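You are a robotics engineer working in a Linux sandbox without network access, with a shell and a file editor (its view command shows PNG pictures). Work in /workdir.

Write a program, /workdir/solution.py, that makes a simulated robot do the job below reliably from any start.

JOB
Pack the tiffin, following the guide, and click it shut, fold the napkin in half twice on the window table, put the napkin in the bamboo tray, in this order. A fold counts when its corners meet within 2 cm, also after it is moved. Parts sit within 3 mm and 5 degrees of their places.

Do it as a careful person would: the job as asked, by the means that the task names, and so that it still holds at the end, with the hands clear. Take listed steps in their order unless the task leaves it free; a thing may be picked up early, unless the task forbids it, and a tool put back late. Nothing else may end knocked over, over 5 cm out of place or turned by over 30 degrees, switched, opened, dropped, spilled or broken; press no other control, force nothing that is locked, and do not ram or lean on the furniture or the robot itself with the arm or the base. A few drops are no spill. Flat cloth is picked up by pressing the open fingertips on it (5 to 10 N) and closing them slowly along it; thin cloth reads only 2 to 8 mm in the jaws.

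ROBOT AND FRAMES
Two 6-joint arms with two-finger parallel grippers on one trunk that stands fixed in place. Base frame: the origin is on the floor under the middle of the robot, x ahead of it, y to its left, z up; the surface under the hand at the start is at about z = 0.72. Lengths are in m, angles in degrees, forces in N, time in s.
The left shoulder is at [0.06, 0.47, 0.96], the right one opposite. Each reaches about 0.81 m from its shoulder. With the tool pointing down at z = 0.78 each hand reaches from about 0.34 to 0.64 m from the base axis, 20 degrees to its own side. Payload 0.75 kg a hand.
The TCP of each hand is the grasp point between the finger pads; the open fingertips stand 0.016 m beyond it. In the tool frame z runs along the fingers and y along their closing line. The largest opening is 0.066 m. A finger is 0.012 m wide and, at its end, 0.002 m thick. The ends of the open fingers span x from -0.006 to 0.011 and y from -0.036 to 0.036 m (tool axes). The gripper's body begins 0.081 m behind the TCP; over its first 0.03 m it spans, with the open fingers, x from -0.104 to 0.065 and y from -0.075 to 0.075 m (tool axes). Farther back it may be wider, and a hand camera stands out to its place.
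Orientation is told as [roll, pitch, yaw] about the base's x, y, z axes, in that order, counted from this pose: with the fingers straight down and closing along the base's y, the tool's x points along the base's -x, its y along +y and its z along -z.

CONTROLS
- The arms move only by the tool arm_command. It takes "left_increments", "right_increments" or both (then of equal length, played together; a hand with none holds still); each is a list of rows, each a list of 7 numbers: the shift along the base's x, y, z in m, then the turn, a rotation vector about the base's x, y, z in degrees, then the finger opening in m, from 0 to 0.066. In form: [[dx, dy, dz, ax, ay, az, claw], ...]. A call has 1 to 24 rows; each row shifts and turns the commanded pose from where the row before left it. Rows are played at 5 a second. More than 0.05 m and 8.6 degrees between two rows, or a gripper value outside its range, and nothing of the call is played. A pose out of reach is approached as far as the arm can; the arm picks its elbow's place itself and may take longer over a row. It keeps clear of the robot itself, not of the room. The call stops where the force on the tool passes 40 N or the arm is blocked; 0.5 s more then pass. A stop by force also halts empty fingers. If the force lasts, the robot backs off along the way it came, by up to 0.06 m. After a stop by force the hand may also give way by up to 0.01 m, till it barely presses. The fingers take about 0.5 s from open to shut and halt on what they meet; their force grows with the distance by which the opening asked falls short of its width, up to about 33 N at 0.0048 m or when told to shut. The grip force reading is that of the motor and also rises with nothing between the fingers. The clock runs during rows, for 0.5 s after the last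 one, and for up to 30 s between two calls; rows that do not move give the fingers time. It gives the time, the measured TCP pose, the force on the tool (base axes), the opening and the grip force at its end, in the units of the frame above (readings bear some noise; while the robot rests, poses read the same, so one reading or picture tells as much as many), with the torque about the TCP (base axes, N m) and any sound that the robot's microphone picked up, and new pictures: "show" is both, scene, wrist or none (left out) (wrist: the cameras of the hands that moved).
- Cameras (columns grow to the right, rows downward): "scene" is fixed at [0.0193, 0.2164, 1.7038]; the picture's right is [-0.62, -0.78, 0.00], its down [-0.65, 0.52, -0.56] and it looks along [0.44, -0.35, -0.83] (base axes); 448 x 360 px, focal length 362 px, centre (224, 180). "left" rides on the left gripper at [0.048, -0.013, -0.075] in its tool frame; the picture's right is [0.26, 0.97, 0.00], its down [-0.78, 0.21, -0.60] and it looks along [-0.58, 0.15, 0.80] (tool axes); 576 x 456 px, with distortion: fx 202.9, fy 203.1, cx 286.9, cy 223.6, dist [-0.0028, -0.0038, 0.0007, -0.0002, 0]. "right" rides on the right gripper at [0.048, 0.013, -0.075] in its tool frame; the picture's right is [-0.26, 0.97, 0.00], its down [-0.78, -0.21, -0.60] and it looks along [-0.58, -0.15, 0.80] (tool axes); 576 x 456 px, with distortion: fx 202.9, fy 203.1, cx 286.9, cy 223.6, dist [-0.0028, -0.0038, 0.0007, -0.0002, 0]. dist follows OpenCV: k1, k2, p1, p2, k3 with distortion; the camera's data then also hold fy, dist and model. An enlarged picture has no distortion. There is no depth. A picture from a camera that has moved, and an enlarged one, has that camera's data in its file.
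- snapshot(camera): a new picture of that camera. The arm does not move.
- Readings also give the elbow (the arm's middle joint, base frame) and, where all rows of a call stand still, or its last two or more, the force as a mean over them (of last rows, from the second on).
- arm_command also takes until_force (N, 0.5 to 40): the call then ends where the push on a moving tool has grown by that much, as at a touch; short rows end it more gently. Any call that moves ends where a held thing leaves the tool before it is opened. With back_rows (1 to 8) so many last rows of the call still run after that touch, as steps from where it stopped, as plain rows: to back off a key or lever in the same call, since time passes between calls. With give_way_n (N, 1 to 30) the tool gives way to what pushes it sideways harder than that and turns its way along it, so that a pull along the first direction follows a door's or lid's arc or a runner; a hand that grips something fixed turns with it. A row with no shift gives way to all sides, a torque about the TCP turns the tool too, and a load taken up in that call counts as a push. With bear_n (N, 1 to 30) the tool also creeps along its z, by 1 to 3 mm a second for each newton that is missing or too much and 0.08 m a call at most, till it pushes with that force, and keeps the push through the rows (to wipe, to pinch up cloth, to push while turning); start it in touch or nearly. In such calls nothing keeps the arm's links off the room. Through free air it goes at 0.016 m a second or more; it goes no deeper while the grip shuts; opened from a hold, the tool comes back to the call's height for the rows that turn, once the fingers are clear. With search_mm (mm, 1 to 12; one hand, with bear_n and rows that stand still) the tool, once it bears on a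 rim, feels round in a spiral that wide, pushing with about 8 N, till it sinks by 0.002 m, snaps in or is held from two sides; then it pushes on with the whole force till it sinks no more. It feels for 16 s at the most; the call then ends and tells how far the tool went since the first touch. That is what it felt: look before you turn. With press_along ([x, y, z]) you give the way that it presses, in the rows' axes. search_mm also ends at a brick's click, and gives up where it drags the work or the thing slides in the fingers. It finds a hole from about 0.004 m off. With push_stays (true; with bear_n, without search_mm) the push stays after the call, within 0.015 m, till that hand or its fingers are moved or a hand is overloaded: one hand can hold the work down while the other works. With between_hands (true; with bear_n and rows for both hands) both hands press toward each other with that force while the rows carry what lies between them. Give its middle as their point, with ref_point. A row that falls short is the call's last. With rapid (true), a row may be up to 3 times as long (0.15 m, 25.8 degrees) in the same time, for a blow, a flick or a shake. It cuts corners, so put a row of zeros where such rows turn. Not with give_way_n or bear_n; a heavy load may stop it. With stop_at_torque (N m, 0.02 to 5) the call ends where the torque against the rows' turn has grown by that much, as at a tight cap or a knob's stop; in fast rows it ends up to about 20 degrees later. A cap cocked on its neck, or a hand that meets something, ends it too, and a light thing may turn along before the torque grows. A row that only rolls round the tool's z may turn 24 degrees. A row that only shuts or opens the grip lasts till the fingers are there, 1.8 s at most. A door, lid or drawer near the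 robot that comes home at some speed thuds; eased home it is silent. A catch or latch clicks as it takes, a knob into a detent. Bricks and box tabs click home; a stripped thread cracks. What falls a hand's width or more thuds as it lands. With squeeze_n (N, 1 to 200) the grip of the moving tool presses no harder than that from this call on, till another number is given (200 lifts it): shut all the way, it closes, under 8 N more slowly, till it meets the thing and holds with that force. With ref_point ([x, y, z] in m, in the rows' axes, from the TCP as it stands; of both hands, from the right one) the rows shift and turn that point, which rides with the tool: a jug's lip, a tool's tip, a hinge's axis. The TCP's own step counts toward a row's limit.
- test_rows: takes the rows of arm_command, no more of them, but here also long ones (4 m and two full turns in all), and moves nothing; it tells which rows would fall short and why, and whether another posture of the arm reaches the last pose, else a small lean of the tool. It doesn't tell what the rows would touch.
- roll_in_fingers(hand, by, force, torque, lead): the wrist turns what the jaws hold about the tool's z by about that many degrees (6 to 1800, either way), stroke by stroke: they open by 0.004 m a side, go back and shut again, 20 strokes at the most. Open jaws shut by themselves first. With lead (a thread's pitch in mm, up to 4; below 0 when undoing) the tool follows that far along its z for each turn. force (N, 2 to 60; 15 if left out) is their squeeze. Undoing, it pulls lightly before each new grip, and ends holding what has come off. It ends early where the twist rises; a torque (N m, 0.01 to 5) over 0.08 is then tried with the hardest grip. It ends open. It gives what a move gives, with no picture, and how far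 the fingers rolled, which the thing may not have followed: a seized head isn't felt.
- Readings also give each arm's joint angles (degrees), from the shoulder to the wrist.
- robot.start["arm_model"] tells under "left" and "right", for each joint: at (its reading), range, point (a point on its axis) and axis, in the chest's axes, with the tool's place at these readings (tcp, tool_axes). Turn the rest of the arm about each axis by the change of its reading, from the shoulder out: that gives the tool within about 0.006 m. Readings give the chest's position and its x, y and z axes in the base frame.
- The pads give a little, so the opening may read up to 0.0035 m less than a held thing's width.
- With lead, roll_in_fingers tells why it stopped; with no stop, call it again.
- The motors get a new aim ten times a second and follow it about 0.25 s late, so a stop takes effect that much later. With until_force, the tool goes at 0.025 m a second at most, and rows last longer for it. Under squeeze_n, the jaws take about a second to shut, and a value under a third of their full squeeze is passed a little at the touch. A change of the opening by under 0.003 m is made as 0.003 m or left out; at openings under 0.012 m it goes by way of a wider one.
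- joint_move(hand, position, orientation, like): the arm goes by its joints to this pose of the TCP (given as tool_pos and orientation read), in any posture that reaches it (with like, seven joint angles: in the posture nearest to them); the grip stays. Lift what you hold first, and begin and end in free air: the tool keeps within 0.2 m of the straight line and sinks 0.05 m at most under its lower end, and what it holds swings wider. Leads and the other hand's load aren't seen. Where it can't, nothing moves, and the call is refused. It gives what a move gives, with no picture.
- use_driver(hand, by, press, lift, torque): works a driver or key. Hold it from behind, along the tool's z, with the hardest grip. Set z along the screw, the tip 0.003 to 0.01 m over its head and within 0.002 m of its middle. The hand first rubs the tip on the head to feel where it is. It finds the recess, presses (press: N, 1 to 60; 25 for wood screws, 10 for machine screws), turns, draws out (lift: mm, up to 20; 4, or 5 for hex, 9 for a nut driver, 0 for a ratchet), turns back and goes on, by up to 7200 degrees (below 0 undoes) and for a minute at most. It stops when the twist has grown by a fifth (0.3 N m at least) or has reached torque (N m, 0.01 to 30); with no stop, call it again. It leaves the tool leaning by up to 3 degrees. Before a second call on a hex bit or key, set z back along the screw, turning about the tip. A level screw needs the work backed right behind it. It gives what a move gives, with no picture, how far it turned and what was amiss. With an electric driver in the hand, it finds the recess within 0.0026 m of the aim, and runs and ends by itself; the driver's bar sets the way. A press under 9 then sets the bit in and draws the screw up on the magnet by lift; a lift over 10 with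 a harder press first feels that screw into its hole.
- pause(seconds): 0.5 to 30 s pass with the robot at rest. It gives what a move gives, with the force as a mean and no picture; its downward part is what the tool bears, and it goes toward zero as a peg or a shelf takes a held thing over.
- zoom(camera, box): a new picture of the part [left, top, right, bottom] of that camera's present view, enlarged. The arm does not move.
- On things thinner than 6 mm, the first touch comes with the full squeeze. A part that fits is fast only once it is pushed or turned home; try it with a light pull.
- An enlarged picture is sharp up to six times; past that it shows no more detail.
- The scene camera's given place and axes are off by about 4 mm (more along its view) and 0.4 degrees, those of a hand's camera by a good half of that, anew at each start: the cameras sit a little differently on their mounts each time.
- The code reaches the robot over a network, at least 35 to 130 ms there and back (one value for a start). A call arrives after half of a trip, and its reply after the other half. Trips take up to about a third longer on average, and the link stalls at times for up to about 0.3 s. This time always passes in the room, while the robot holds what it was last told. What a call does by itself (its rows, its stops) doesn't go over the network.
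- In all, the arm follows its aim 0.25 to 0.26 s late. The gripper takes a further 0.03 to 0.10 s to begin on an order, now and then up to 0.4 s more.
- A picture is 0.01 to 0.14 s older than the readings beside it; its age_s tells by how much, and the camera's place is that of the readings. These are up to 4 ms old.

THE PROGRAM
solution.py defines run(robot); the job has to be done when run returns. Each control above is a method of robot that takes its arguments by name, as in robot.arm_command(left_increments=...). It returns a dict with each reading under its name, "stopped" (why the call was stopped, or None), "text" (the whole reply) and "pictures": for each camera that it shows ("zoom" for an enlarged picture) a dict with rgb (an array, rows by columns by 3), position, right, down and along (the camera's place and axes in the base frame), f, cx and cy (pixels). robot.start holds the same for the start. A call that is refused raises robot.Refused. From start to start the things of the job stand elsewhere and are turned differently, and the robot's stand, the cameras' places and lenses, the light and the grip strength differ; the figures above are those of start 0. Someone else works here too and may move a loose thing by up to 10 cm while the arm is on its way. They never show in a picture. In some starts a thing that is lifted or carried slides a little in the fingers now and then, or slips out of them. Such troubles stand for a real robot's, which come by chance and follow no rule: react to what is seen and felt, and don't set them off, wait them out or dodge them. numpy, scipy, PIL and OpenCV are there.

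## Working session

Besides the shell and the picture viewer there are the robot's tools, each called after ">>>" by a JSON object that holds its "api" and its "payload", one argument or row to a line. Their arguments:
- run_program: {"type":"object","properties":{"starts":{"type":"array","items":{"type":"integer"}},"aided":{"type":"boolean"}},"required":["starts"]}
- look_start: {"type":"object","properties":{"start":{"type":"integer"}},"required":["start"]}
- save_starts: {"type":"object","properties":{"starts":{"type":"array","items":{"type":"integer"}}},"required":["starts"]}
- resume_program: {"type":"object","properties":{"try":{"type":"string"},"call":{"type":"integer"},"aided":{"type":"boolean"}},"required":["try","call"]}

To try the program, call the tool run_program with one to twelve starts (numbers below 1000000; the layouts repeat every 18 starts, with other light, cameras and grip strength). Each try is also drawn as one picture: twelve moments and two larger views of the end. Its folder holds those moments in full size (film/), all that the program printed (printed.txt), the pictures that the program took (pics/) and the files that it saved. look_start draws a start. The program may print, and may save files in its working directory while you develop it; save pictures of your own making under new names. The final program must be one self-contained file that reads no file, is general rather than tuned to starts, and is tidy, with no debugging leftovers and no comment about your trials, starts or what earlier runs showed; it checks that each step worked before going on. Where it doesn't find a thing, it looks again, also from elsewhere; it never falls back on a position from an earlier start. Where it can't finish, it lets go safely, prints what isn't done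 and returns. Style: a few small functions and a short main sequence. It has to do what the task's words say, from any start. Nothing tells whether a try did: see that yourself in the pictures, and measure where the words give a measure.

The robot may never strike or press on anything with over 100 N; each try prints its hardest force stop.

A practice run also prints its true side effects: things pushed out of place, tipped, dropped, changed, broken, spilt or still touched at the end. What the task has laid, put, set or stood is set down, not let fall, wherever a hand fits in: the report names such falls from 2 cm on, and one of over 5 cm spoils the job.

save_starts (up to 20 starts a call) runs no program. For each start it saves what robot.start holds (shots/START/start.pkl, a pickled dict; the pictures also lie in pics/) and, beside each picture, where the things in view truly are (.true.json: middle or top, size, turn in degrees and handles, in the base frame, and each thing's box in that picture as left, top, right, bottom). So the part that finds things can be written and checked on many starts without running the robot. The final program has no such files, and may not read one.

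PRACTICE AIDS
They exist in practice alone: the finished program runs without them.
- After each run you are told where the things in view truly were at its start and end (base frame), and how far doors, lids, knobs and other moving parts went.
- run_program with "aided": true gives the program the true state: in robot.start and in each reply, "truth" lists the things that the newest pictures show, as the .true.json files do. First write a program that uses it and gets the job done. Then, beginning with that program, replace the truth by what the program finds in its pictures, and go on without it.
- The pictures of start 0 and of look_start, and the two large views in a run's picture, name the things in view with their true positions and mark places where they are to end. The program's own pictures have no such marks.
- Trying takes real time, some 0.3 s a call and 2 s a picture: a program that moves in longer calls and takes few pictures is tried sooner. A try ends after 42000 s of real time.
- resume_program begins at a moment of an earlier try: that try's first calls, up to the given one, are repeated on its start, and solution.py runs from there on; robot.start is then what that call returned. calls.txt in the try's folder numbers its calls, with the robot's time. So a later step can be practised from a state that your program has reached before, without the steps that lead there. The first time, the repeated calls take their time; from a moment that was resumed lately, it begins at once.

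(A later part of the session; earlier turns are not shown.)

View /workdir/v/a.png

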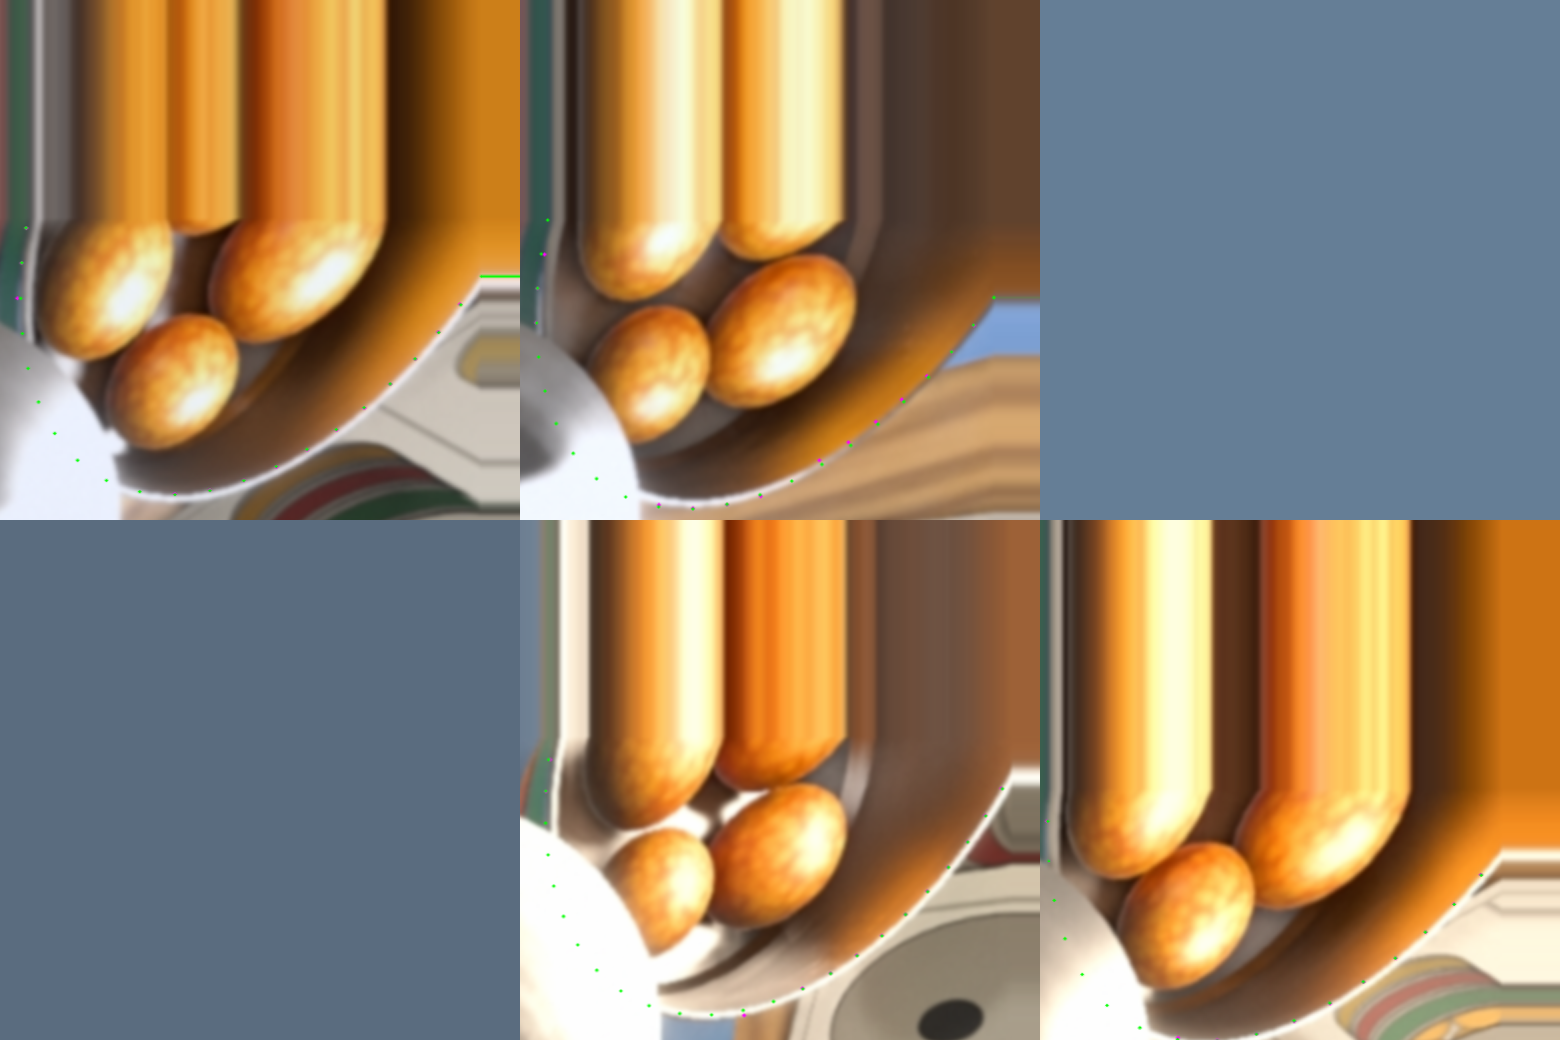

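```bash
cd /workdir && cat > a.py <<'E'
from off import *
import off,copy
off.DEBUG=lambda *a:None
d=load('runs/056_start2/state.pkl',2)
for name,i,hp,h in (('lid',56,(0.004,0,.025),.009),('tin-',31,(.004,-.053,-.007),.052),('tin+',31,(.004,.053,-.007),.052)):
    v=copy.copy(d.views[i]); v.free=v.free.copy(); c=v.from_tool(np.array(hp)); pts=c+ring(.056)
    v.hide(np.vstack([pts,pts-h*UP]),4); print(name)
    for up in (.03,.06):
      for dx in (.045,.02,0,-.02,-.04,-.08):
        row=[]
        for dy in (-.16,-.14,-.12,-.1,-.07,.07,.1,.12,.14):
            b=c+v.tool@[dx,dy,0]-(up+h-.005)*UP; row.append(int(100*(sample(v.free,v.project(b+ring(.056)))>.5).mean()))
        print('  ',up,dx,row)
E
python3 a.py
```

```text
lid
   0.03 0.045 [58, 66, 63, 52, 45, 25, 30, 40, 33]
   0.03 0.02 [72, 81, 81, 66, 56, 34, 37, 40, 43]
   0.03 0 [62, 72, 54, 50, 44, 40, 31, 29, 41]
   0.03 -0.02 [62, 54, 44, 38, 31, 34, 47, 38, 43]
   0.03 -0.04 [50, 47, 36, 30, 22, 27, 41, 41, 36]
   0.03 -0.08 [25, 23, 20, 16, 25, 11, 30, 38, 31]
   0.06 0.045 [76, 81, 77, 69, 48, 26, 33, 43, 43]
   0.06 0.02 [100, 83, 72, 62, 50, 33, 40, 47, 54]
   0.06 0 [100, 75, 59, 54, 43, 54, 55, 59, 61]
   0.06 -0.02 [63, 51, 47, 43, 31, 40, 47, 54, 63]
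   0.06 -0.04 [51, 43, 37, 31, 20, 29, 38, 48, 62]
   0.06 -0.08 [34, 29, 23, 18, 13, 13, 25, 36, 50]
tin-
   0.03 0.045 [5, 6, 8, 12, 22, 41, 55, 58, 55]
   0.03 0.02 [6, 6, 5, 8, 15, 50, 63, 75, 69]
   0.03 0 [11, 6, 0, 0, 0, 51, 58, 84, 77]
   0.03 -0.02 [16, 8, 0, 0, 0, 40, 51, 66, 79]
   0.03 -0.04 [27, 0, 0, 0, 0, 31, 45, 58, 68]
   0.03 -0.08 [13, 0, 0, 0, 0, 16, 30, 43, 50]
   0.06 0.045 [6, 9, 15, 34, 34, 47, 65, 61, 58]
   0.06 0.02 [4, 6, 0, 0, 8, 69, 72, 79, 75]
   0.06 0 [0, 0, 0, 0, 0, 59, 76, 100, 100]
   0.06 -0.02 [0, 0, 0, 0, 0, 48, 56, 72, 84]
   0.06 -0.04 [0, 0, 0, 0, 0, 37, 47, 62, 73]
   0.06 -0.08 [0, 0, 0, 0, 0, 25, 33, 44, 54]
tin+
   0.03 0.045 [100, 91, 83, 63, 43, 0, 0, 0, 0]
   0.03 0.02 [100, 100, 86, 65, 56, 0, 0, 0, 0]
   0.03 0 [75, 72, 62, 55, 45, 0, 0, 0, 0]
   0.03 -0.02 [59, 56, 51, 45, 36, 0, 0, 0, 0]
   0.03 -0.04 [48, 45, 41, 36, 27, 0, 0, 0, 0]
   0.03 -0.08 [26, 23, 20, 18, 0, 0, 0, 9, 11]
   0.06 0.045 [100, 100, 94, 69, 47, 0, 0, 0, 0]
   0.06 0.02 [100, 100, 93, 70, 59, 0, 0, 0, 0]
   0.06 0 [100, 84, 66, 58, 47, 0, 0, 0, 0]
   0.06 -0.02 [70, 66, 56, 48, 38, 0, 0, 0, 0]
   0.06 -0.04 [56, 54, 47, 40, 30, 0, 0, 0, 0]
   0.06 -0.08 [34, 31, 29, 25, 9, 0, 0, 0, 0]
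```

```bash
cd /workdir && python3 - <<'E'
p='src/30_view.py'; s=open(p).read()
s=s.replace('''    A grey image has to rise outward; in an image of several layers any change counts.
''','''    A grey image has to rise outward. In a view's layers any change counts, but growing light less.
''').replace('''        rise = np.linalg.norm(rise, axis=2)
''','''        rise[..., -1] = np.minimum(rise[..., -1], 0.4 * rise[..., -1])
        rise = np.linalg.norm(rise, axis=2)
''')
open(p,'w').write(s)

p='src/50_things.py'; s=open(p).read()
s=s.replace('''        self.small = self.shape.count > 1
''','''        self.small, self.tries = self.shape.count > 1, 0
''')
s=s.replace('''        if best.support > 0.4:
            self.update(thing, best)
        return best.support > 0.4
''','''        seen = best.support > (0.25 if thing.kind == "roti" and best.stain([view]) < 0.045 else 0.4)
        if seen:
            self.update(thing, best)
        return seen
''')
open(p,'w').write(s)

p='src/60_tiffin.py'; s=open(p).read()
s=s.replace("(0.038, 0.028), (0.014, 0.027)","(0.038, 0.030), (0.014, 0.027)")
s=s.replace('''def inner_pose(food, point, yaw, tin):
    """The hand's orientation at a point in a tin: it leans clear of the wall."""
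    outward, share = bearing(point - tin.pos), min(1.0, gap(point, tin.pos) / 0.022)
    if food.kind == "roti":
        return hand_pose(wrap(yaw, np.pi), 0.09 * share, outward)
    return hand_pose(outward, GRIPS[food.kind].lean * share, outward)
''','''def inner_pose(food, point, yaw, tin, lean=0.2):
    """The hand's orientation at a point in a tin: it leans clear of the wall."""
    outward, share = bearing(point - tin.pos), min(1.0, gap(point, tin.pos) / 0.022)
    if food.kind == "roti":
        return hand_pose(wrap(yaw, np.pi), 0.07 * share, outward)
    return hand_pose(outward, lean * share, outward)


def most_lean(bench, thing):
    """How far the hand can lean when it sets a thing in its place: far only for the first laddoo in the tin."""
    if thing.kind != "laddoo":
        return 0.0
    return 0.2 if bench.contents(bench.all("green tin")[0]) else 0.62
''')
s=s.replace('''    yaws = thing.yaw + np.arange(0, 2 * np.pi, np.pi if thing.kind == "roti" else np.pi / 10)
    for yaw, wall, lean in product(yaws, {grip.wall, -grip.wall}, np.arange(0, 0.9 if goal is None else 0.45, 0.105)):
''','''    yaws, most = thing.yaw + np.arange(0, 2 * np.pi, np.pi if thing.kind == "roti" else np.pi / 10), most_lean(bench, thing)
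    for yaw, wall, lean in product(yaws, {grip.wall, -grip.wall}, np.arange(0, 0.9, 0.105)):
''').replace('''            pose, tilt = tip_pose(tip, hand_pose(yaw, lean, yaw + side)), gap(lean * heading(side), (grip.lean, 0))
''','''            pose = tip_pose(tip, hand_pose(yaw, lean, yaw + side))
            tilt = gap(lean * heading(side), (np.clip(lean * np.cos(side), grip.lean, most), 0))
''').replace("- 0.012 * tilt - 0.0006 * twist, pose, opening)","- 0.02 * tilt - 0.003 * lean - 0.0006 * twist, pose, opening)")
s=s.replace("point + 0.035 * heading(yaw) - arm.shoulder, 0), 0.62)","point + 0.005 * heading(yaw) - arm.shoulder, 0), 0.62)")
s=s.replace('''def set_down(bench, goal, rot, clear, drop=-0.002):
    """Lower the held thing from so far above its goal, open the fingers a little, and draw them out."""''','''def set_down(bench, goal, rot, clear, opening, drop=-0.002, shake=0.0):
    """Lower the held thing from so far above its goal, shake it into its seat, open the fingers and draw them out."""''')
s=s.replace('''    hold.check()
    DEBUG("down", hold, pos)''','''    if shake:
        arm.follow([(pos + drop * UP + shift, rot) for shift in [*ring(shake, 0, 10), shake * heading(0), 0, 0]])
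    hold.check()
    DEBUG("down", hold, pos)''')
s=s.replace("arm.grip(arm.width + (0.005 if hold.thing.small else 0.012), 2)","arm.grip(opening, 3)")
s=s.replace('''bench.arm.width + 0.012):
            travel(bench, *hold.pose(goal + 0.03 * UP, rot))
            return set_down(bench, goal, rot, 0.012)''','''hold.grip.openings[0]):
            travel(bench, *hold.pose(goal + 0.03 * UP, rot))
            return set_down(bench, goal, rot, 0.012, hold.grip.openings[0])''')
s=s.replace("np.linalg.norm(bench.hold.upright[:2, 2]) > MOST_TILT + GRIPS[thing.kind].lean:","bench.hold.lean > MOST_TILT + most_lean(bench, thing):")
s=s.replace('''        self.pos[1], self.upright = np.sign(self.pos[1]) * self.grip.wall, arm.rot
''','''        self.pos[1], self.upright = np.sign(self.pos[1]) * self.grip.wall, arm.rot
        self.lean = np.arctan2(-arm.rot[2, 0], -arm.rot[2, 2])        # toward the fingers' front
''')
s=s.replace("ROTI_SLOTS = [(0, 0.024, 0.001), (0, -0.024, 0.001), (0, 0, 0.008)]","ROTI_SLOTS = [(0, 0.024, 0.0), (0, -0.024, 0.0), (0, 0, 0.011)]")
s=s.replace('''    aside = hold.upright @ [0.045, -0.1 if hold.pos[1] > 0 else 0.1, 0]
    pos, rot = hold.pose(seat(tier, base) - at(aside, -0.03), hold.upright)
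    travel(bench, *bench.arm.reaching(pos + rot @ TIP, rot))
''','''    rot = hand_pose(bearing(base.pos - bench.arm.shoulder))
    aside = rot @ ([0.02, -0.14, 0.06] if hold.pos[1] >= 0 else [0, 0.12, 0.06])     # from here the base is in sight
    travel(bench, *bench.arm.reaching(hold.pose(seat(tier, base) - aside, rot)[0] + rot @ TIP, rot))
''').replace('''    bench.arm.move(*hold.pose(seat(tier, base) + 0.03 * UP, rot))
    hold.measure()
    set_down(bench, seat(tier, base), rot, 0.012)
''','''    bench.arm.move(*hold.pose(seat(tier, base) + 0.035 * UP, hold.upright))
    hold.measure()
    set_down(bench, seat(tier, base), hold.upright, 0.012, hold.grip.openings[-1], shake=0.003 * (tier.kind == "lid"))
''')
s=s.replace('''    rot, planned = inner_pose(food, tin.pos + offset, yaw, tin), tin.pos
''','''    rot, planned = inner_pose(food, tin.pos + offset, yaw, tin, np.clip(hold.lean, 0.2, most_lean(bench, food))), tin.pos
''').replace('''food.shape.height + food.shape.top, slot[2])
    inspect(bench, tin, food)
    return gap(food.pos, tin.pos + offset) < 0.01
''','''food.shape.height + food.shape.top, hold.grip.openings[-1], slot[2])
    inspect(bench, tin, food)
    food.tries += 1
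    return gap(food.pos, tin.pos + offset) < (0.003 if food.tries < 3 and any(slot[:2]) else 0.012)
''')
s=s.replace('''        for food, slot in zip(sorted(bench.all(kind), key=lambda food: gap(food.pos, bench.arm.shoulder)), slots):
            persist(pack, bench, food, tin, slot)
''','''        foods = sorted(bench.all(kind), key=lambda food: gap(food.pos, bench.arm.shoulder))
        for food, slot in zip(np.roll(foods, kind == "laddoo"), slots):     # the farthest laddoo needs the most lean
            persist(pack, bench, food, tin, slot)
''')
open(p,'w').write(s)
p='t_tif.py'; s=open(p).read(); open(p,'w').write(s)
E
./build.sh t.py; for i in 2 9 15 16 3; do echo $i; DRY=1 python3 dry.py $i; done
```

```text
2
[re 28 w24 y-1 l0] [ro 14 w38 y2 l0] [ro 30 w38 y43 l0] [ro 11 w38 y13 l0] [gr 28 w24 y-19 l0] [la 22 w54 y22 l36] [la 9 w54 y17 l6] [la 14 w54 y-11 l18] [la 11 w54 y26 l18] [li 14 w45 y-1 l0] dry ok 325.6000000000006 240
9
[re 50 w24 y0 l0] [ro 39 w38 y94 l0] [ro 8 w38 y80 l0] [ro 11 w38 y89 l0] [gr 27 w24 y-18 l0] TROUBLE the laddoo cannot be taken
dry ok 145.20000000000007 102
15
[re 29 w24 y0 l0] [ro 6 w38 y89 l0] [ro 13 w38 y-6 l0] [ro 11 w38 y89 l0] [gr 28 w24 y-18 l0] [la 6 w54 y34 l30] [la 9 w54 y18 l6] [la 13 w54 y31 l12] [la 36 w54 y17 l12] [li 14 w45 y0 l0] dry ok 324.8000000000005 236
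16
[re 33 w24 y0 l0] [ro 23 w38 y89 l0] [ro 17 w38 y89 l0] [ro 11 w38 y-63 l0] [gr 28 w24 y-18 l0] [la 6 w54 y9 l12] [la 9 w54 y18 l12] [la 7 w54 y-98 l24] [la 44 w54 y26 l12] [li 7 w45 y-90 l0] dry ok 329.80000000000035 234
3
[re 34 w24 y-18 l0] [ro 23 w38 y89 l0] [ro 20 w38 y89 l0] [ro 4 w30 y57 l0] [gr 28 w24 y-18 l0] [la 9 w54 y0 l12] [la 9 w54 y18 l6] [la 17 w54 y18 l12] [la 4 w54 y-18 l12] [li 9 w45 y-18 l0] dry ok 335.40000000000066 246
```

```bash
cd /workdir && python3 - <<'E'
p='src/60_tiffin.py'; s=open(p).read()
a=s.index("        foods = sorted(bench.all(kind)"); b=s.index("    persist(stack, bench, lid, green)")
s=s[:a]+'''        for slot in slots:
            persist(pack, bench, next_food(bench, kind, tin), tin, slot)
'''+s[b:]
s=s.replace('''def pack_tiffin(bench):''','''def next_food(bench, kind, tin):
    """The nearest piece that is easy to take; but the farthest while the hand may still lean far in the tin."""
    loose = sorted(set(bench.all(kind)) - set(bench.contents(tin)), key=lambda food: gap(food.pos, bench.arm.shoulder))
    order = loose[::-1] if most_lean(bench, loose[0]) > 0.2 else loose
    return next((food for food in order if plan_grasp(bench, food, tin.pos)), loose[0])


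def pack_tiffin(bench):''')
open(p,'w').write(s)
E
./build.sh t.py; for i in 9 3; do echo $i; DRY=1 python3 dry.py $i; done
```

```text
9
[re 50 w24 y0 l0] [ro 39 w38 y94 l0] [ro 8 w38 y80 l0] [ro 11 w38 y89 l0] [gr 27 w24 y-18 l0] [la 18 w54 y18 l12] [la 13 w54 y18 l12] [la 12 w54 y-1 l12] [la 1 w54 y77 l48] [la 33 w54 y28 l12] [li 8 w45 y-90 l0] dry ok 357.4000000000005 255
3
[re 34 w24 y-18 l0] [ro 23 w38 y89 l0] [ro 20 w38 y89 l0] [ro 4 w30 y57 l0] [gr 28 w24 y-18 l0] [la 9 w54 y0 l12] [la 9 w54 y18 l6] [la 17 w54 y18 l12] [la 4 w54 y-18 l12] [li 9 w45 y-18 l0] dry ok 335.40000000000066 246
```

>>> {"api": "run_program", "payload": {
  "starts": [20,9,33,21],
  "aided": true
}}

```text
start 20: the program ran to its end; ended at 662 s after 595 calls; force stops 0; side effects: none; picture: runs/057_start20/film.png
truly, at the start (base frame, m): yellow rice tin middle [0.575, -0.418, 0.752], turned -91.0 degrees; roti roll middle [0.344, -0.376, 0.739], turned 93.0 degrees; roti roll middle [0.358, -0.438, 0.739], turned -47.0 degrees; roti roll middle [0.462, -0.429, 0.739], turned -76.0 degrees; laddoo sweet middle [0.642, -0.199, 0.747], turned -9.0 degrees; laddoo sweet middle [0.55, -0.282, 0.747], turned -91.0 degrees; laddoo sweet middle [0.647, -0.094, 0.736], turned -139.0 degrees; laddoo sweet middle [0.645, -0.27, 0.747], turned 7.0 degrees; red tiffin tin middle [0.377, -0.55, 0.752], turned -91.0 degrees; green tiffin tin middle [0.459, -0.678, 0.755], turned -91.0 degrees; tiffin lid middle [0.561, -0.568, 0.744], turned -91.0 degrees; napkin middle [0.445, 0.134, 0.72], its own corners [[0.276, 0.224, 0.721], [0.351, -0.025, 0.721], [0.604, 0.047, 0.721], [0.529, 0.296, 0.722]], 100% lying open; tray top [0.417, -0.241, 0.733], turned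 -91.0 degrees; bamboo tray middle [0.417, -0.241, 0.739], turned -91.0 degrees; blue board middle [0.48, -0.441, 0.724], turned -91.0 degrees
truly, at the end (base frame, m): yellow rice tin middle [0.574, -0.417, 0.752], turned -89.0 degrees; roti roll middle [0.569, -0.389, 0.783], turned 99.0 degrees; laddoo sweet middle [0.59, -0.398, 0.829], turned -120.0 degrees; red tiffin tin middle [0.574, -0.417, 0.792], turned -89.0 degrees; green tiffin tin middle [0.574, -0.417, 0.835], turned -85.0 degrees; tiffin lid middle [0.574, -0.417, 0.871], turned -92.0 degrees; napkin middle [0.445, 0.134, 0.72], its own corners [[0.276, 0.224, 0.721], [0.351, -0.025, 0.721], [0.604, 0.047, 0.721], [0.529, 0.296, 0.722]], 100% lying open; tray top [0.417, -0.241, 0.733], turned -91.0 degrees; blue board middle [0.48, -0.441, 0.724], turned -91.0 degrees; bamboo tray middle [0.417, -0.241, 0.739], turned -91.0 degrees
stock err 5
seen Y[575,-418] ye[0,0,0]
red tin y1 l0 t=46 held [0,-52,-22] 0.9 t0 held [0,-53,-22] 0.8 t1 dn [0,0,-2] seen Y[575,-419] re[0,0,41]
snap 23 roti y2 l0 t=99 held [1,0,0] 0.6 t4 dn [-2,-1,-1] seen [-3, 22] Y[575,-419] ro[-2,23]y0
roti y42 l0 t=139 held [0,0,-2] 0.5 t4 dn [0,0,1] seen [-1, -25] Y[576,-420] ro[-3,23]y0 ro[-2,-24]y0
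roti y14 l0 t=180 held [1,0,-7] 0.3 t1 dn [-1,0,11] seen [-1, -1] Y[576,-420] ro[-4,31]y6 ro[-1,-29]y0 ro[-2,0]y0
green tin y-18 l0 t=217 held [-3,-52,-23] 0.7 t1 held [-3,-52,-23] 0.7 t1 dn [0,2,-2] seen Y[576,-420] gr[-1,0,84]
snap 23 laddoo y22 l36 t=278 held [-3,0,-2] 0.8 t157 <green tin 0.40 moved 1> dn [2,-2,1] laddoo y-17 l12 t=339 held [4,0,-5] 0.7 t157 dn [0,-2,2] seen [21, 16] Y[578,-418] la[20,15]t157
laddoo y34 l11 t=383 held [0,0,-3] 0.9 t157 dn [0,0,3] seen [19, 19] Y[579,-419] la[18,19]t157
laddoo y9 l6 t=423 held [0,0,-1] 1.0 t8 dn [-1,1,3] <green tin 0.39 moved 2> seen [19, -19] Y[579,-419] la[17,-19] la[17,18]t157
laddoo y-3 l18 t=480 held [0,0,-2] 0.7 t6 dn [0,0,2] seen [-16, -20] Y[578,-420] la[19,-19] la[16,18]t157 la[-18,-19]
laddoo y-130 l11 t=533 held [0,0,-4] 1.0 t0 dn [0,0,3] seen [-17, -19] Y[578,-420] la[19,-18] la[14,18]t157 la[-19,-18]
laddoo y27 l18 t=571 held [2,0,-3] 0.8 t6 dn [0,0,3] seen [-18, 18] Y[576,-418] la[-19,19] la[21,-17] la[17,19]t157 la[-18,-19]
lid y0 l0 t=616 held [1,0,10] 0.8 t4 held [1,0,10] 0.9 t1 dn [0,-2,-1] seen Y[574,-417] li[0,0,120]
snap 23 END Y[574,-417] re[0,0,40] ro[-5,28]y10 gr[0,0,83] la[16,19]t157 li[0,0,119]

start 9: the program ran to its end; ended at 389 s after 348 calls; force stops 0; side effects: none; picture: runs/057_start9/film.png
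truly, at the start (base frame, m): yellow rice tin middle [0.588, -0.419, 0.752], turned 166.0 degrees; roti roll middle [0.339, -0.383, 0.739], turned 4.0 degrees; roti roll middle [0.42, -0.393, 0.739], turned -10.0 degrees; roti roll middle [0.466, -0.408, 0.739], turned 0.0 degrees; laddoo sweet middle [0.704, -0.14, 0.736], turned 84.0 degrees; laddoo sweet middle [0.553, -0.273, 0.747], turned -90.0 degrees; laddoo sweet middle [0.622, -0.199, 0.747], turned -90.0 degrees; laddoo sweet middle [0.64, -0.269, 0.747], turned -55.0 degrees; red tiffin tin middle [0.385, -0.544, 0.752], turned -90.0 degrees; green tiffin tin middle [0.47, -0.671, 0.755], turned -90.0 degrees; tiffin lid middle [0.57, -0.559, 0.744], turned -90.0 degrees; napkin middle [0.445, 0.154, 0.72], its own corners [[0.348, 0.318, 0.721], [0.282, 0.067, 0.721], [0.536, -0.003, 0.721], [0.601, 0.249, 0.722]], 100% lying open; tray top [0.419, -0.235, 0.733], turned -90.0 degrees; bamboo tray middle [0.419, -0.235, 0.739], turned -90.0 degrees; blue board middle [0.486, -0.433, 0.724], turned -90.0 degrees
truly, at the end (base frame, m): yellow rice tin middle [0.593, -0.426, 0.752], turned 167.0 degrees; roti roll middle [0.592, -0.4, 0.783], turned -87.0 degrees; roti roll middle [0.594, -0.455, 0.783], turned -90.0 degrees; roti roll middle [0.592, -0.426, 0.783], turned -88.0 degrees; laddoo sweet middle [0.704, -0.14, 0.736], turned 84.0 degrees; laddoo sweet middle [0.613, -0.443, 0.831], turned -145.0 degrees; laddoo sweet middle [0.613, -0.405, 0.831], turned -68.0 degrees; laddoo sweet middle [0.573, -0.443, 0.831], turned 164.0 degrees; red tiffin tin middle [0.593, -0.426, 0.792], turned -87.0 degrees; green tiffin tin middle [0.593, -0.426, 0.835], turned -84.0 degrees; tiffin lid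 middle [0.57, -0.559, 0.744], turned -90.0 degrees; napkin middle [0.445, 0.154, 0.72], its own corners [[0.348, 0.318, 0.721], [0.282, 0.067, 0.721], [0.536, -0.003, 0.721], [0.601, 0.249, 0.722]], 100% lying open; tray top [0.42, -0.235, 0.733], turned -90.0 degrees; tiffin guide middle [0.795, -0.444, 0.853], turned -87.0 degrees; blue board middle [0.486, -0.433, 0.724], turned -90.0 degrees; bamboo tray middle [0.42, -0.235, 0.739], turned -90.0 degrees
stock err 3
seen Y[588,-419] ye[0,0,0]
red tin y0 l0 t=46 held [-2,-52,-23] 0.9 t1 held [-2,-52,-23] 0.7 t1 dn [0,1,-1] seen Y[588,-422] re[0,0,41]
snap 16 roti y92 l0 t=97 held [0,0,1] 0.5 t4 dn [1,0,0] seen [2, 23] Y[589,-421] ro[1,23]y0
roti y77 l0 t=139 held [0,0,-3] 0.3 t4 dn [0,0,1] seen [1, -23] Y[590,-423] ro[1,23]y0 ro[0,-22]y0
roti y88 l0 t=176 held [-1,0,-5] 0.3 t0 dn [0,0,11] seen [0, 0] Y[590,-423] ro[1,29]y1 ro[0,-28]y-1 ro[-1,0]y0
green tin y-17 l0 t=212 held [-3,-50,-23] 0.8 t1 held [-3,-52,-23] 0.8 t0 dn [0,1,-2] seen Y[590,-425] gr[0,0,84]
snap 23 laddoo y23 l11 t=276 held [-3,0,-5] 0.7 t0 dn [1,0,3] seen [20, 18] Y[590,-425] la[20,19]
laddoo y10 l12 t=312 held [2,0,-2] 1.0 t1 <green tin 0.48 moved 1> dn [0,0,2] seen [21, -17] Y[593,-426] la[20,-17] la[20,21]
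laddoo y1 l11 t=362 held [0,0,-4] 0.9 t5 <green tin 0.50 moved 0> dn [-1,0,3] seen [-19, -18] Y[593,-426] la[20,-17] la[20,21] la[-20,-17]
TROUBLE the laddoo cannot be taken

start 33: the program ran to its end; ended at 665 s after 568 calls; force stops 0; side effects: none; picture: runs/057_start33/film.png
truly, at the start (base frame, m): yellow rice tin middle [0.58, -0.415, 0.752], turned -90.0 degrees; roti roll middle [0.344, -0.415, 0.739], turned 0.0 degrees; roti roll middle [0.404, -0.443, 0.739], turned 84.0 degrees; roti roll middle [0.464, -0.415, 0.739], turned 0.0 degrees; laddoo sweet middle [0.631, -0.101, 0.737], turned -37.0 degrees; laddoo sweet middle [0.551, -0.28, 0.747], turned -90.0 degrees; laddoo sweet middle [0.547, -0.199, 0.747], turned -94.0 degrees; laddoo sweet middle [0.606, -0.213, 0.747], turned -109.0 degrees; red tiffin tin middle [0.385, -0.552, 0.752], turned -90.0 degrees; green tiffin tin middle [0.47, -0.678, 0.755], turned -90.0 degrees; tiffin lid middle [0.57, -0.565, 0.744], turned -90.0 degrees; napkin middle [0.506, 0.154, 0.72], its own corners [[0.379, 0.297, 0.721], [0.364, 0.037, 0.721], [0.626, 0.018, 0.721], [0.641, 0.277, 0.722]], 100% lying open; window table top [0.655, -0.4, 0.72], turned -90.0 degrees; tray top [0.41, -0.215, 0.733], turned 88.0 degrees; bamboo tray middle [0.41, -0.215, 0.739], turned 88.0 degrees; blue board middle [0.485, -0.44, 0.724], turned -90.0 degrees
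truly, at the end (base frame, m): yellow rice tin middle [0.574, -0.411, 0.752], turned -83.0 degrees; roti roll middle [0.57, -0.383, 0.783], turned -84.0 degrees; laddoo sweet middle [0.589, -0.392, 0.83], turned -44.0 degrees; laddoo sweet middle [0.594, -0.429, 0.831], turned -146.0 degrees; red tiffin tin middle [0.574, -0.411, 0.792], turned -73.0 degrees; green tiffin tin middle [0.574, -0.411, 0.835], turned -81.0 degrees; tiffin lid middle [0.574, -0.411, 0.871], turned -90.0 degrees; napkin middle [0.506, 0.154, 0.72], its own corners [[0.379, 0.297, 0.721], [0.364, 0.037, 0.721], [0.626, 0.018, 0.721], [0.641, 0.277, 0.722]], 100% lying open; window table top [0.655, -0.4, 0.72], turned -90.0 degrees; tray top [0.41, -0.215, 0.733], turned 88.0 degrees; blue board middle [0.485, -0.44, 0.724], turned -90.0 degrees; bamboo tray middle [0.41, -0.215, 0.739], turned 88.0 degrees
stock err 1
seen Y[580,-415] ye[0,0,0]
red tin y-1 l0 t=45 held [-1,-52,-23] 0.4 t1 held [-3,-52,-23] 0.9 t0 dn [0,2,-1] seen Y[579,-417] re[0,0,41]
snap 23 roti y88 l0 t=95 held [1,0,-1] 0.5 t4 <red tin 0.53 moved 0> dn [-1,3,1] seen [-2, 25] Y[581,-415] ro[-2,26]y0
roti y-5 l0 t=136 held [-2,0,-4] 0.4 t4 dn [2,0,2] seen [2, -25] Y[581,-416] ro[-2,26]y0 ro[1,-24]y0
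roti y89 l0 t=179 held [-1,0,-3] 0.3 t0 dn [0,0,11] seen [0, 0] Y[581,-416] ro[-1,29]y1 ro[0,-29]y-5 ro[-1,0]y0
green tin y-18 l0 t=212 held [-3,-51,-24] 0.7 t0 held [-3,-52,-24] 0.8 t0 dn [-1,2,-1] seen Y[581,-416] gr[-1,-1,86]t3
green tin y2 l0 t=274 held [-2,54,-24] 0.6 t2 held [-1,54,-25] 0.5 t3 dn [0,-2,-2] seen Y[582,-415] gr[-1,0,84]
snap 23 laddoo y28 l29 t=336 held [-9,0,-5] 0.8 t112 <green tin 0.40 moved 1> dn [1,1,-1] laddoo y4 l12 t=389 held [0,0,-1] 0.9 t112 dn [0,1,2] seen [20, 19] Y[582,-415] la[18,20]t112
laddoo y15 l5 t=431 held [-1,0,-5] 0.8 t9 <green tin 0.52 moved 0> dn [0,0,3] seen [19, -19] Y[582,-415] la[18,21]t112 la[18,-19]
laddoo y18 l12 t=474 held [1,0,-4] 0.7 t1 dn [-1,0,3] seen [-19, -19] Y[582,-416] la[18,21]t113 la[17,-19] la[-21,-18]
laddoo y23 l12 t=518 held [2,0,-5] 0.4 t1 <green tin 0.52 moved 2> dn [0,0,3] seen [-20, 16] Y[577,-412] la[21,27]t112 la[19,-18] la[-19,-21] la[-21,16]
laddoo y140 l11 t=574 held [0,0,-1] 0.7 t0 dn [0,-1,3] seen [-18, 18] Y[575,-412] la[22,27]t112 la[20,-18] la[-17,-22] la[-19,18]
lid y0 l0 t=620 held [0,0,10] 0.6 t3 held [1,0,10] 0.9 t0 dn [1,-3,-1] seen Y[574,-411] li[0,0,120]
snap 16 END Y[574,-411] re[0,0,40] ro[-4,28]y5 gr[0,0,83] la[15,19]t112 la[20,-18] li[0,0,119]

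start 21: the program ran to its end; ended at 168 s after 140 calls; force stops 0; side effects: none; picture: runs/057_start21/film.png
truly, at the start (base frame, m): yellow rice tin middle [0.53, -0.465, 0.752], turned -90.0 degrees; roti roll middle [0.294, -0.465, 0.739], turned 0.0 degrees; roti roll middle [0.354, -0.465, 0.739], turned 0.0 degrees; roti roll middle [0.426, -0.443, 0.739], turned 148.0 degrees; laddoo sweet middle [0.501, -0.255, 0.747], turned -90.0 degrees; laddoo sweet middle [0.501, -0.33, 0.747], turned -90.0 degrees; laddoo sweet middle [0.593, -0.206, 0.747], turned 35.0 degrees; laddoo sweet middle [0.569, -0.33, 0.747], turned -90.0 degrees; red tiffin tin middle [0.335, -0.602, 0.752], turned -90.0 degrees; green tiffin tin middle [0.42, -0.728, 0.755], turned -90.0 degrees; tiffin lid middle [0.52, -0.615, 0.744], turned -90.0 degrees; napkin middle [0.433, 0.092, 0.72], its own corners [[0.309, 0.237, 0.721], [0.288, -0.022, 0.721], [0.55, -0.047, 0.721], [0.571, 0.212, 0.722]], 100% lying open; window table top [0.605, -0.45, 0.72], turned -90.0 degrees; tray top [0.367, -0.265, 0.733], turned -88.0 degrees; blue board middle [0.435, -0.49, 0.724], turned -90.0 degrees; bamboo tray middle [0.367, -0.265, 0.739], turned -88.0 degrees
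truly, at the end (base frame, m): yellow rice tin middle [0.515, -0.451, 0.752], turned -87.0 degrees; roti roll middle [0.309, -0.491, 0.739], turned 1.0 degrees; roti roll middle [0.354, -0.465, 0.739], turned 0.0 degrees; roti roll middle [0.426, -0.443, 0.739], turned 148.0 degrees; laddoo sweet middle [0.501, -0.255, 0.747], turned -90.0 degrees; laddoo sweet middle [0.501, -0.33, 0.747], turned -90.0 degrees; laddoo sweet middle [0.593, -0.206, 0.747], turned 35.0 degrees; laddoo sweet middle [0.569, -0.33, 0.747], turned -90.0 degrees; red tiffin tin middle [0.515, -0.451, 0.792], turned -85.0 degrees; green tiffin tin middle [0.42, -0.728, 0.755], turned -90.0 degrees; tiffin lid middle [0.52, -0.615, 0.744], turned -90.0 degrees; napkin middle [0.433, 0.092, 0.72], its own corners [[0.309, 0.237, 0.721], [0.288, -0.022, 0.721], [0.55, -0.047, 0.721], [0.571, 0.212, 0.722]], 100% lying open; window table top [0.605, -0.45, 0.72], turned -90.0 degrees; tray top [0.367, -0.265, 0.733], turned -88.0 degrees; blue board middle [0.435, -0.49, 0.724], turned -90.0 degrees; tiffin guide middle [0.771, -0.426, 0.853], turned -85.0 degrees
stock err 1
seen Y[530,-465] ye[0,0,0]
red tin y-17 l0 t=44 held [-2,-53,-22] 0.9 t1 held [-2,-53,-22] 0.9 t1 dn [1,1,0] seen Y[530,-466] re[0,0,41]
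snap 23 <roti 0.74 moved 92> <roti 0.76 moved 95> seen Y[489,-487] re[0,0,40]
seen Y[516,-452] re[0,0,40]
seen Y[490,-486] re[0,0,40]
seen Y[515,-451] re[0,0,40]
TROUBLE the roti cannot be taken
```

```bash
cd /workdir; cat > a.py <<'E'
from off import *
import off
off.DEBUG=lambda *a:None
d=load('runs/057_start21/state.pkl',21); ims=[]
for i,v in enumerate(d.views):
    if v.tag=='survey': continue
    print(i,(v.tcp*1e3).round(),[(o['centre'],o['yaw']) for o in v.truth if 'roti' in o['name']])
    if 11<=i<=14: ims.append(np.uint8(v.rgb))
cv2.imwrite('v/a.png',np.vstack([np.hstack(ims[i:i+2]) for i in range(0,len(ims),2)])[...,::-1])
E
python3 a.py
```

```text
6 [ 542. -464.  846.] [([0.294, -0.465, 0.739], 0.0), ([0.354, -0.465, 0.739], 0.0), ([0.426, -0.443, 0.739], 148.0)]
7 [ 358. -551.  854.] [([0.294, -0.465, 0.739], 0.0), ([0.354, -0.465, 0.739], 0.0), ([0.426, -0.443, 0.739], 148.0)]
8 [ 357. -550.  804.] [([0.294, -0.465, 0.739], 0.0), ([0.354, -0.465, 0.739], 0.0), ([0.426, -0.443, 0.739], 148.0)]
9 [ 539. -531.  869.] [([0.294, -0.465, 0.739], 0.0), ([0.354, -0.465, 0.739], 0.0), ([0.426, -0.443, 0.739], 148.0)]
10 [ 551. -416.  848.] [([0.294, -0.465, 0.739], 0.0), ([0.354, -0.465, 0.739], 0.0), ([0.426, -0.443, 0.739], 148.0)]
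11 [ 542. -466.  889.] [([0.294, -0.465, 0.739], 0.0), ([0.354, -0.465, 0.739], 0.0), ([0.426, -0.443, 0.739], 148.0)]
12 [ 297. -462.  828.] [([0.294, -0.465, 0.739], 0.0), ([0.354, -0.465, 0.739], 0.0), ([0.426, -0.443, 0.739], 148.0)]
13 [ 297. -460.  777.] [([0.309, -0.491, 0.739], 1.0), ([0.354, -0.465, 0.739], 0.0), ([0.426, -0.443, 0.739], 148.0)]
14 [ 262. -376.  818.] [([0.309, -0.491, 0.739], 1.0), ([0.354, -0.465, 0.739], 0.0), ([0.426, -0.443, 0.739], 148.0)]
15 [ 499. -492.  888.] [([0.309, -0.491, 0.739], 1.0), ([0.354, -0.465, 0.739], 0.0), ([0.426, -0.443, 0.739], 148.0)]
16 [ 525. -447.  889.] [([0.309, -0.491, 0.739], 1.0), ([0.354, -0.465, 0.739], 0.0), ([0.426, -0.443, 0.739], 148.0)]
17 [ 501. -491.  890.] [([0.309, -0.491, 0.739], 1.0), ([0.354, -0.465, 0.739], 0.0), ([0.426, -0.443, 0.739], 148.0)]
18 [ 526. -448.  889.] [([0.309, -0.491, 0.739], 1.0), ([0.354, -0.465, 0.739], 0.0), ([0.426, -0.443, 0.739], 148.0)]
```

View /workdir/v/a.png

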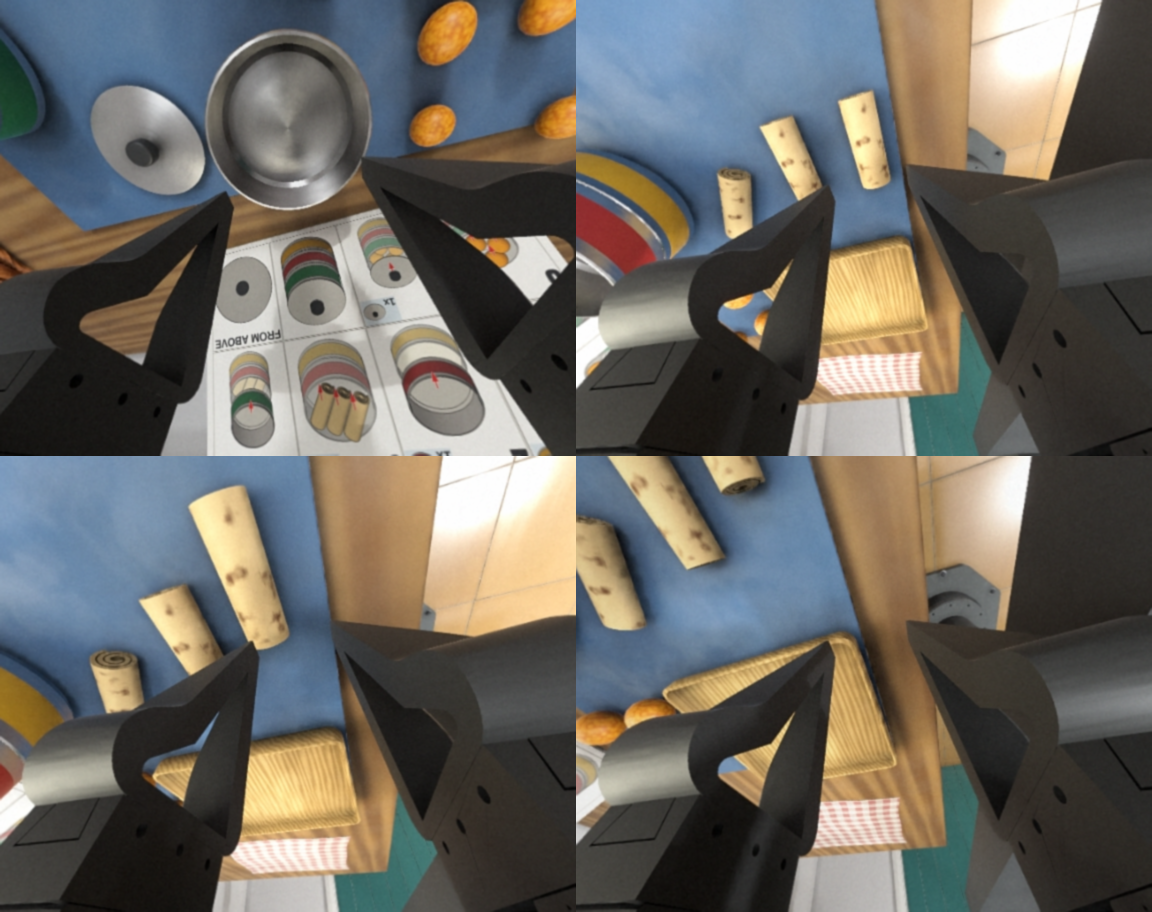

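```bash
cd /workdir && cat > a.py <<'E'
from off import *
import off
def dbg(tag,*a):
    if tag=='search':
        for m,t in sorted(a[1],key=lambda e:-e[0])[:6]:
            v=V; sk=t.pos+t.shape.skin; c=np.median(sample(v.rgb,v.project(sk)),0)
            print('  %.2f sup %.2f stain %.3f'%(m,t.support,t.stain([v])),(t.pos*1e3).round(),round(np.degrees(t.yaw)),c.round(),(-np.diff(c)/(c.sum()+20)).round(3))
off.DEBUG=dbg
d=load('runs/057_start21/state.pkl',21); ims=[]
B=Bench(d.R,d.board); B.things=[d.thing(o) for o in d.views[12].truth if o['name'] in NAME]
t=min(B.all('roti'),key=lambda t:t.pos[0])
for i in (13,14):
    V=d.views[i]; s=B.seek(t,[V],.14); print(i,s and s.pos)
    im=np.uint8(V.rgb).copy()
    for o in V.truth:
        if o['name']=='roti roll': 
            k=d.thing(o); im=draw(V,k.pos+k.outline(V)[0]@k.rot.T,im=im,r=1); print('true',Thing('roti',k.pos,k.yaw).fit([V]).support)
    if s: im=draw(V,s.pos+s.outline(V)[0]@s.rot.T,(255,0,0),im=im,r=1)
    ims.append(cv2.resize(im,None,fx=1.4,fy=1.4))
cv2.imwrite('v/a.png',np.hstack(ims)[...,::-1])
E
python3 a.py
```

```text
  0.66 sup 0.66 stain 0.033 [ 359. -465.  739.] 90 [202. 172. 121.] [0.058 0.099]
  0.62 sup 0.74 stain 0.080 [ 262. -380.  730.] 90 [119.  93.  64.] [0.085 0.099]
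  0.61 sup 0.73 stain 0.080 [ 430. -443.  739.] 58 [207. 176. 125.] [0.059 0.096]
  0.59 sup 0.59 stain 0.031 [ 313. -491.  740.] 93 [218. 187. 133.] [0.055 0.097]
  0.37 sup 0.43 stain 0.061 [ 262. -496.  730.] 90 [170. 134.  93.] [0.088 0.098]
  0.34 sup 0.34 stain 0.008 [ 313. -525.  739.] 92 [226. 194. 156.] [0.053 0.063]
13 [ 0.262 -0.38   0.73 ]
true 0.5892857142857143
true 0.6578947368421053
true 0.7333333333333333
  0.98 sup 0.98 stain 0.023 [ 429. -442.  740.] 57 [199. 172. 124.] [0.053 0.093]
  0.66 sup 0.71 stain 0.055 [ 371. -349.  739.] 2 [216. 181. 116.] [0.066 0.123]
  0.64 sup 0.76 stain 0.080 [ 350. -349.  739.] 2 [191. 157.  96.] [0.074 0.13 ]
  0.54 sup 0.54 stain 0.025 [ 356. -465.  739.] 90 [212. 184. 133.] [0.05  0.093]
  0.42 sup 0.54 stain 0.080 [ 312. -350.  739.] 2 [52. 49. 46.] [0.021 0.014]
  0.38 sup 0.44 stain 0.060 [ 262. -424.  730.] 90 [167. 132.  89.] [0.085 0.105]
14 [ 0.371 -0.349  0.739]
true 0.36
true 0.5897435897435898
true 0.9777777777777777
```

View /workdir/v/a.png

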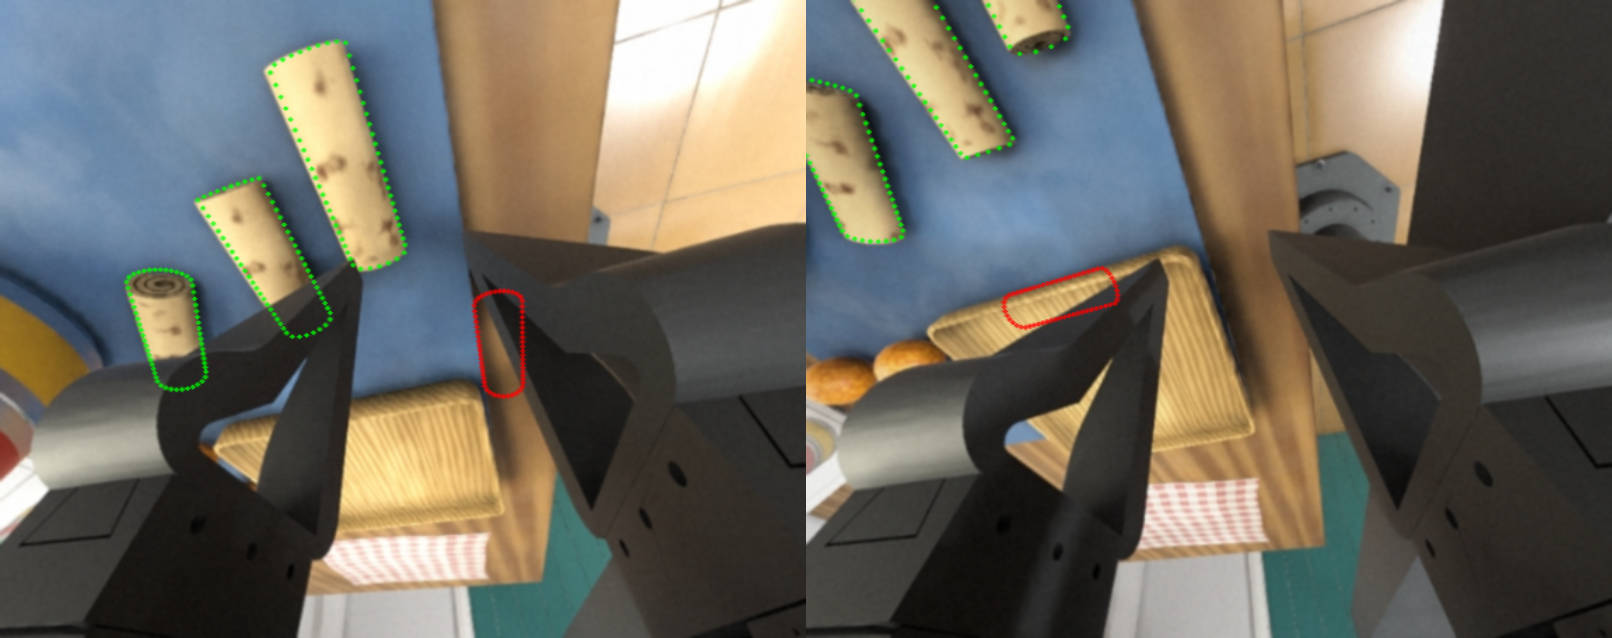

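```bash
cd /workdir && python3 - <<'E'
p='src/50_things.py'; s=open(p).read()
s=s.replace('''        self.support = (np.abs(misses(x)) < 1.0).sum() / max(25, sum(mark[3] for mark in marks))
        return self
''','''        borne = np.abs(misses(x)) < max(1.0, 0.0008 * np.mean(scales))
        self.support = borne.sum() / max(25, sum(mark[3] for mark in marks))
        if self.small and borne.any():                               # one straight edge alone proves nothing
            self.support *= 1 - (unit(np.vstack([mark[0] for mark in marks])[borne] / self.body.max(0)).mean(0)[:2] ** 2).sum()
        return self
''')
s=s.replace('''            sightings += filter(None, [self.seek(thing, [view], 0.14)])
''','''            sightings += [other for other in [self.seek(thing, [view], 0.14)] if other and other.support > 0.7]
''')
open(p,'w').write(s)
E
./build.sh t.py; cat > sk.py <<'E'
from off import *
import off,sys,collections
off.DEBUG=lambda *a:None
rng=np.random.default_rng(0); res=collections.Counter(); sups=collections.defaultdict(list)
for run,n in eval(sys.argv[1]):
    d=load(f'runs/0{run}_start{n}/state.pkl',n); T={}
    for i,v in enumerate(d.views):
        if v.tag=='survey' or v.width<.023 or v.width>.06 or .03<v.width<.037: continue
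        B=Bench(d.R,d.board); B.things=[d.thing(o) for o in v.truth if o['name'] in NAME and o['centre'][2]<.8]
        if not B.things: continue
        t=min(B.things,key=lambda t:gap(t.pos,v.tcp))
        if gap(t.pos,v.tcp)>.07 or t.kind in('tray','yellow tin') or t.pos[2]>.785 or t.small and t.pos[2]>.76: continue
        true=t.pos.copy(); ok=B.confirm(t,v); sups[t.kind].append(t.support); res[t.kind,'still',ok and gap(t.pos,true)<.007]+=1
        if i%2: continue
        for k in range(20):
            p=true+rng.uniform(.025,.1)*heading(rng.uniform(0,6.3))
            if all(o.distance(at(p,0))>t.shape.radius+.01 for o in B.things if o is not t): break
        t.pos=at(p,B.floor(p[:2])+t.shape.height); ok=B.confirm(t,v); r='none' if not ok else 'right' if gap(t.pos,true)<.012 else 'WRONG'; res[t.kind,'moved',r]+=1
        if r=='WRONG': print(run,n,i,t.kind,true,t.pos,t.support,t.stain([v]))
print(sorted(res.items(),key=str)); print({k:np.percentile(s,[0,10,50]).round(2).tolist() for k,s in sups.items()})
E
(python3 sk.py "[(56,2),(56,9),(56,15),(56,16)]" & python3 sk.py "[(57,20),(57,9),(57,33),(57,21)]"; wait)
```

```text
[(('green tin', 'moved', 'right'), 3), (('green tin', 'still', True), 6), (('laddoo', 'moved', 'none'), 1), (('laddoo', 'moved', 'right'), 12), (('laddoo', 'still', True), 26), (('lid', 'moved', 'right'), 2), (('lid', 'still', True), 4), (('red tin', 'moved', 'none'), 1), (('red tin', 'moved', 'right'), 2), (('red tin', 'still', True), 7), (('roti', 'moved', 'none'), 9), (('roti', 'moved', 'right'), 2), (('roti', 'still', True), 20), (('roti', 'still', np.False_), 1)]
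{'red tin': [0.72, 0.75, 0.84], 'roti': [0.0, 0.46, 0.66], 'green tin': [0.85, 0.86, 0.93], 'laddoo': [0.94, 0.99, 0.99], 'lid': [0.9, 0.9, 0.95]}
[(('green tin', 'moved', 'right'), 3), (('green tin', 'still', True), 6), (('laddoo', 'moved', 'right'), 14), (('laddoo', 'still', True), 29), (('lid', 'moved', 'right'), 5), (('lid', 'still', True), 10), (('red tin', 'moved', 'none'), 1), (('red tin', 'moved', 'right'), 2), (('red tin', 'still', True), 7), (('roti', 'moved', 'none'), 9), (('roti', 'moved', 'right'), 4), (('roti', 'still', True), 25)]
{'red tin': [0.62, 0.66, 0.84], 'roti': [0.41, 0.5, 0.73], 'green tin': [0.94, 0.95, 0.97], 'laddoo': [0.83, 0.91, 0.99], 'lid': [0.73, 0.75, 0.84]}
```

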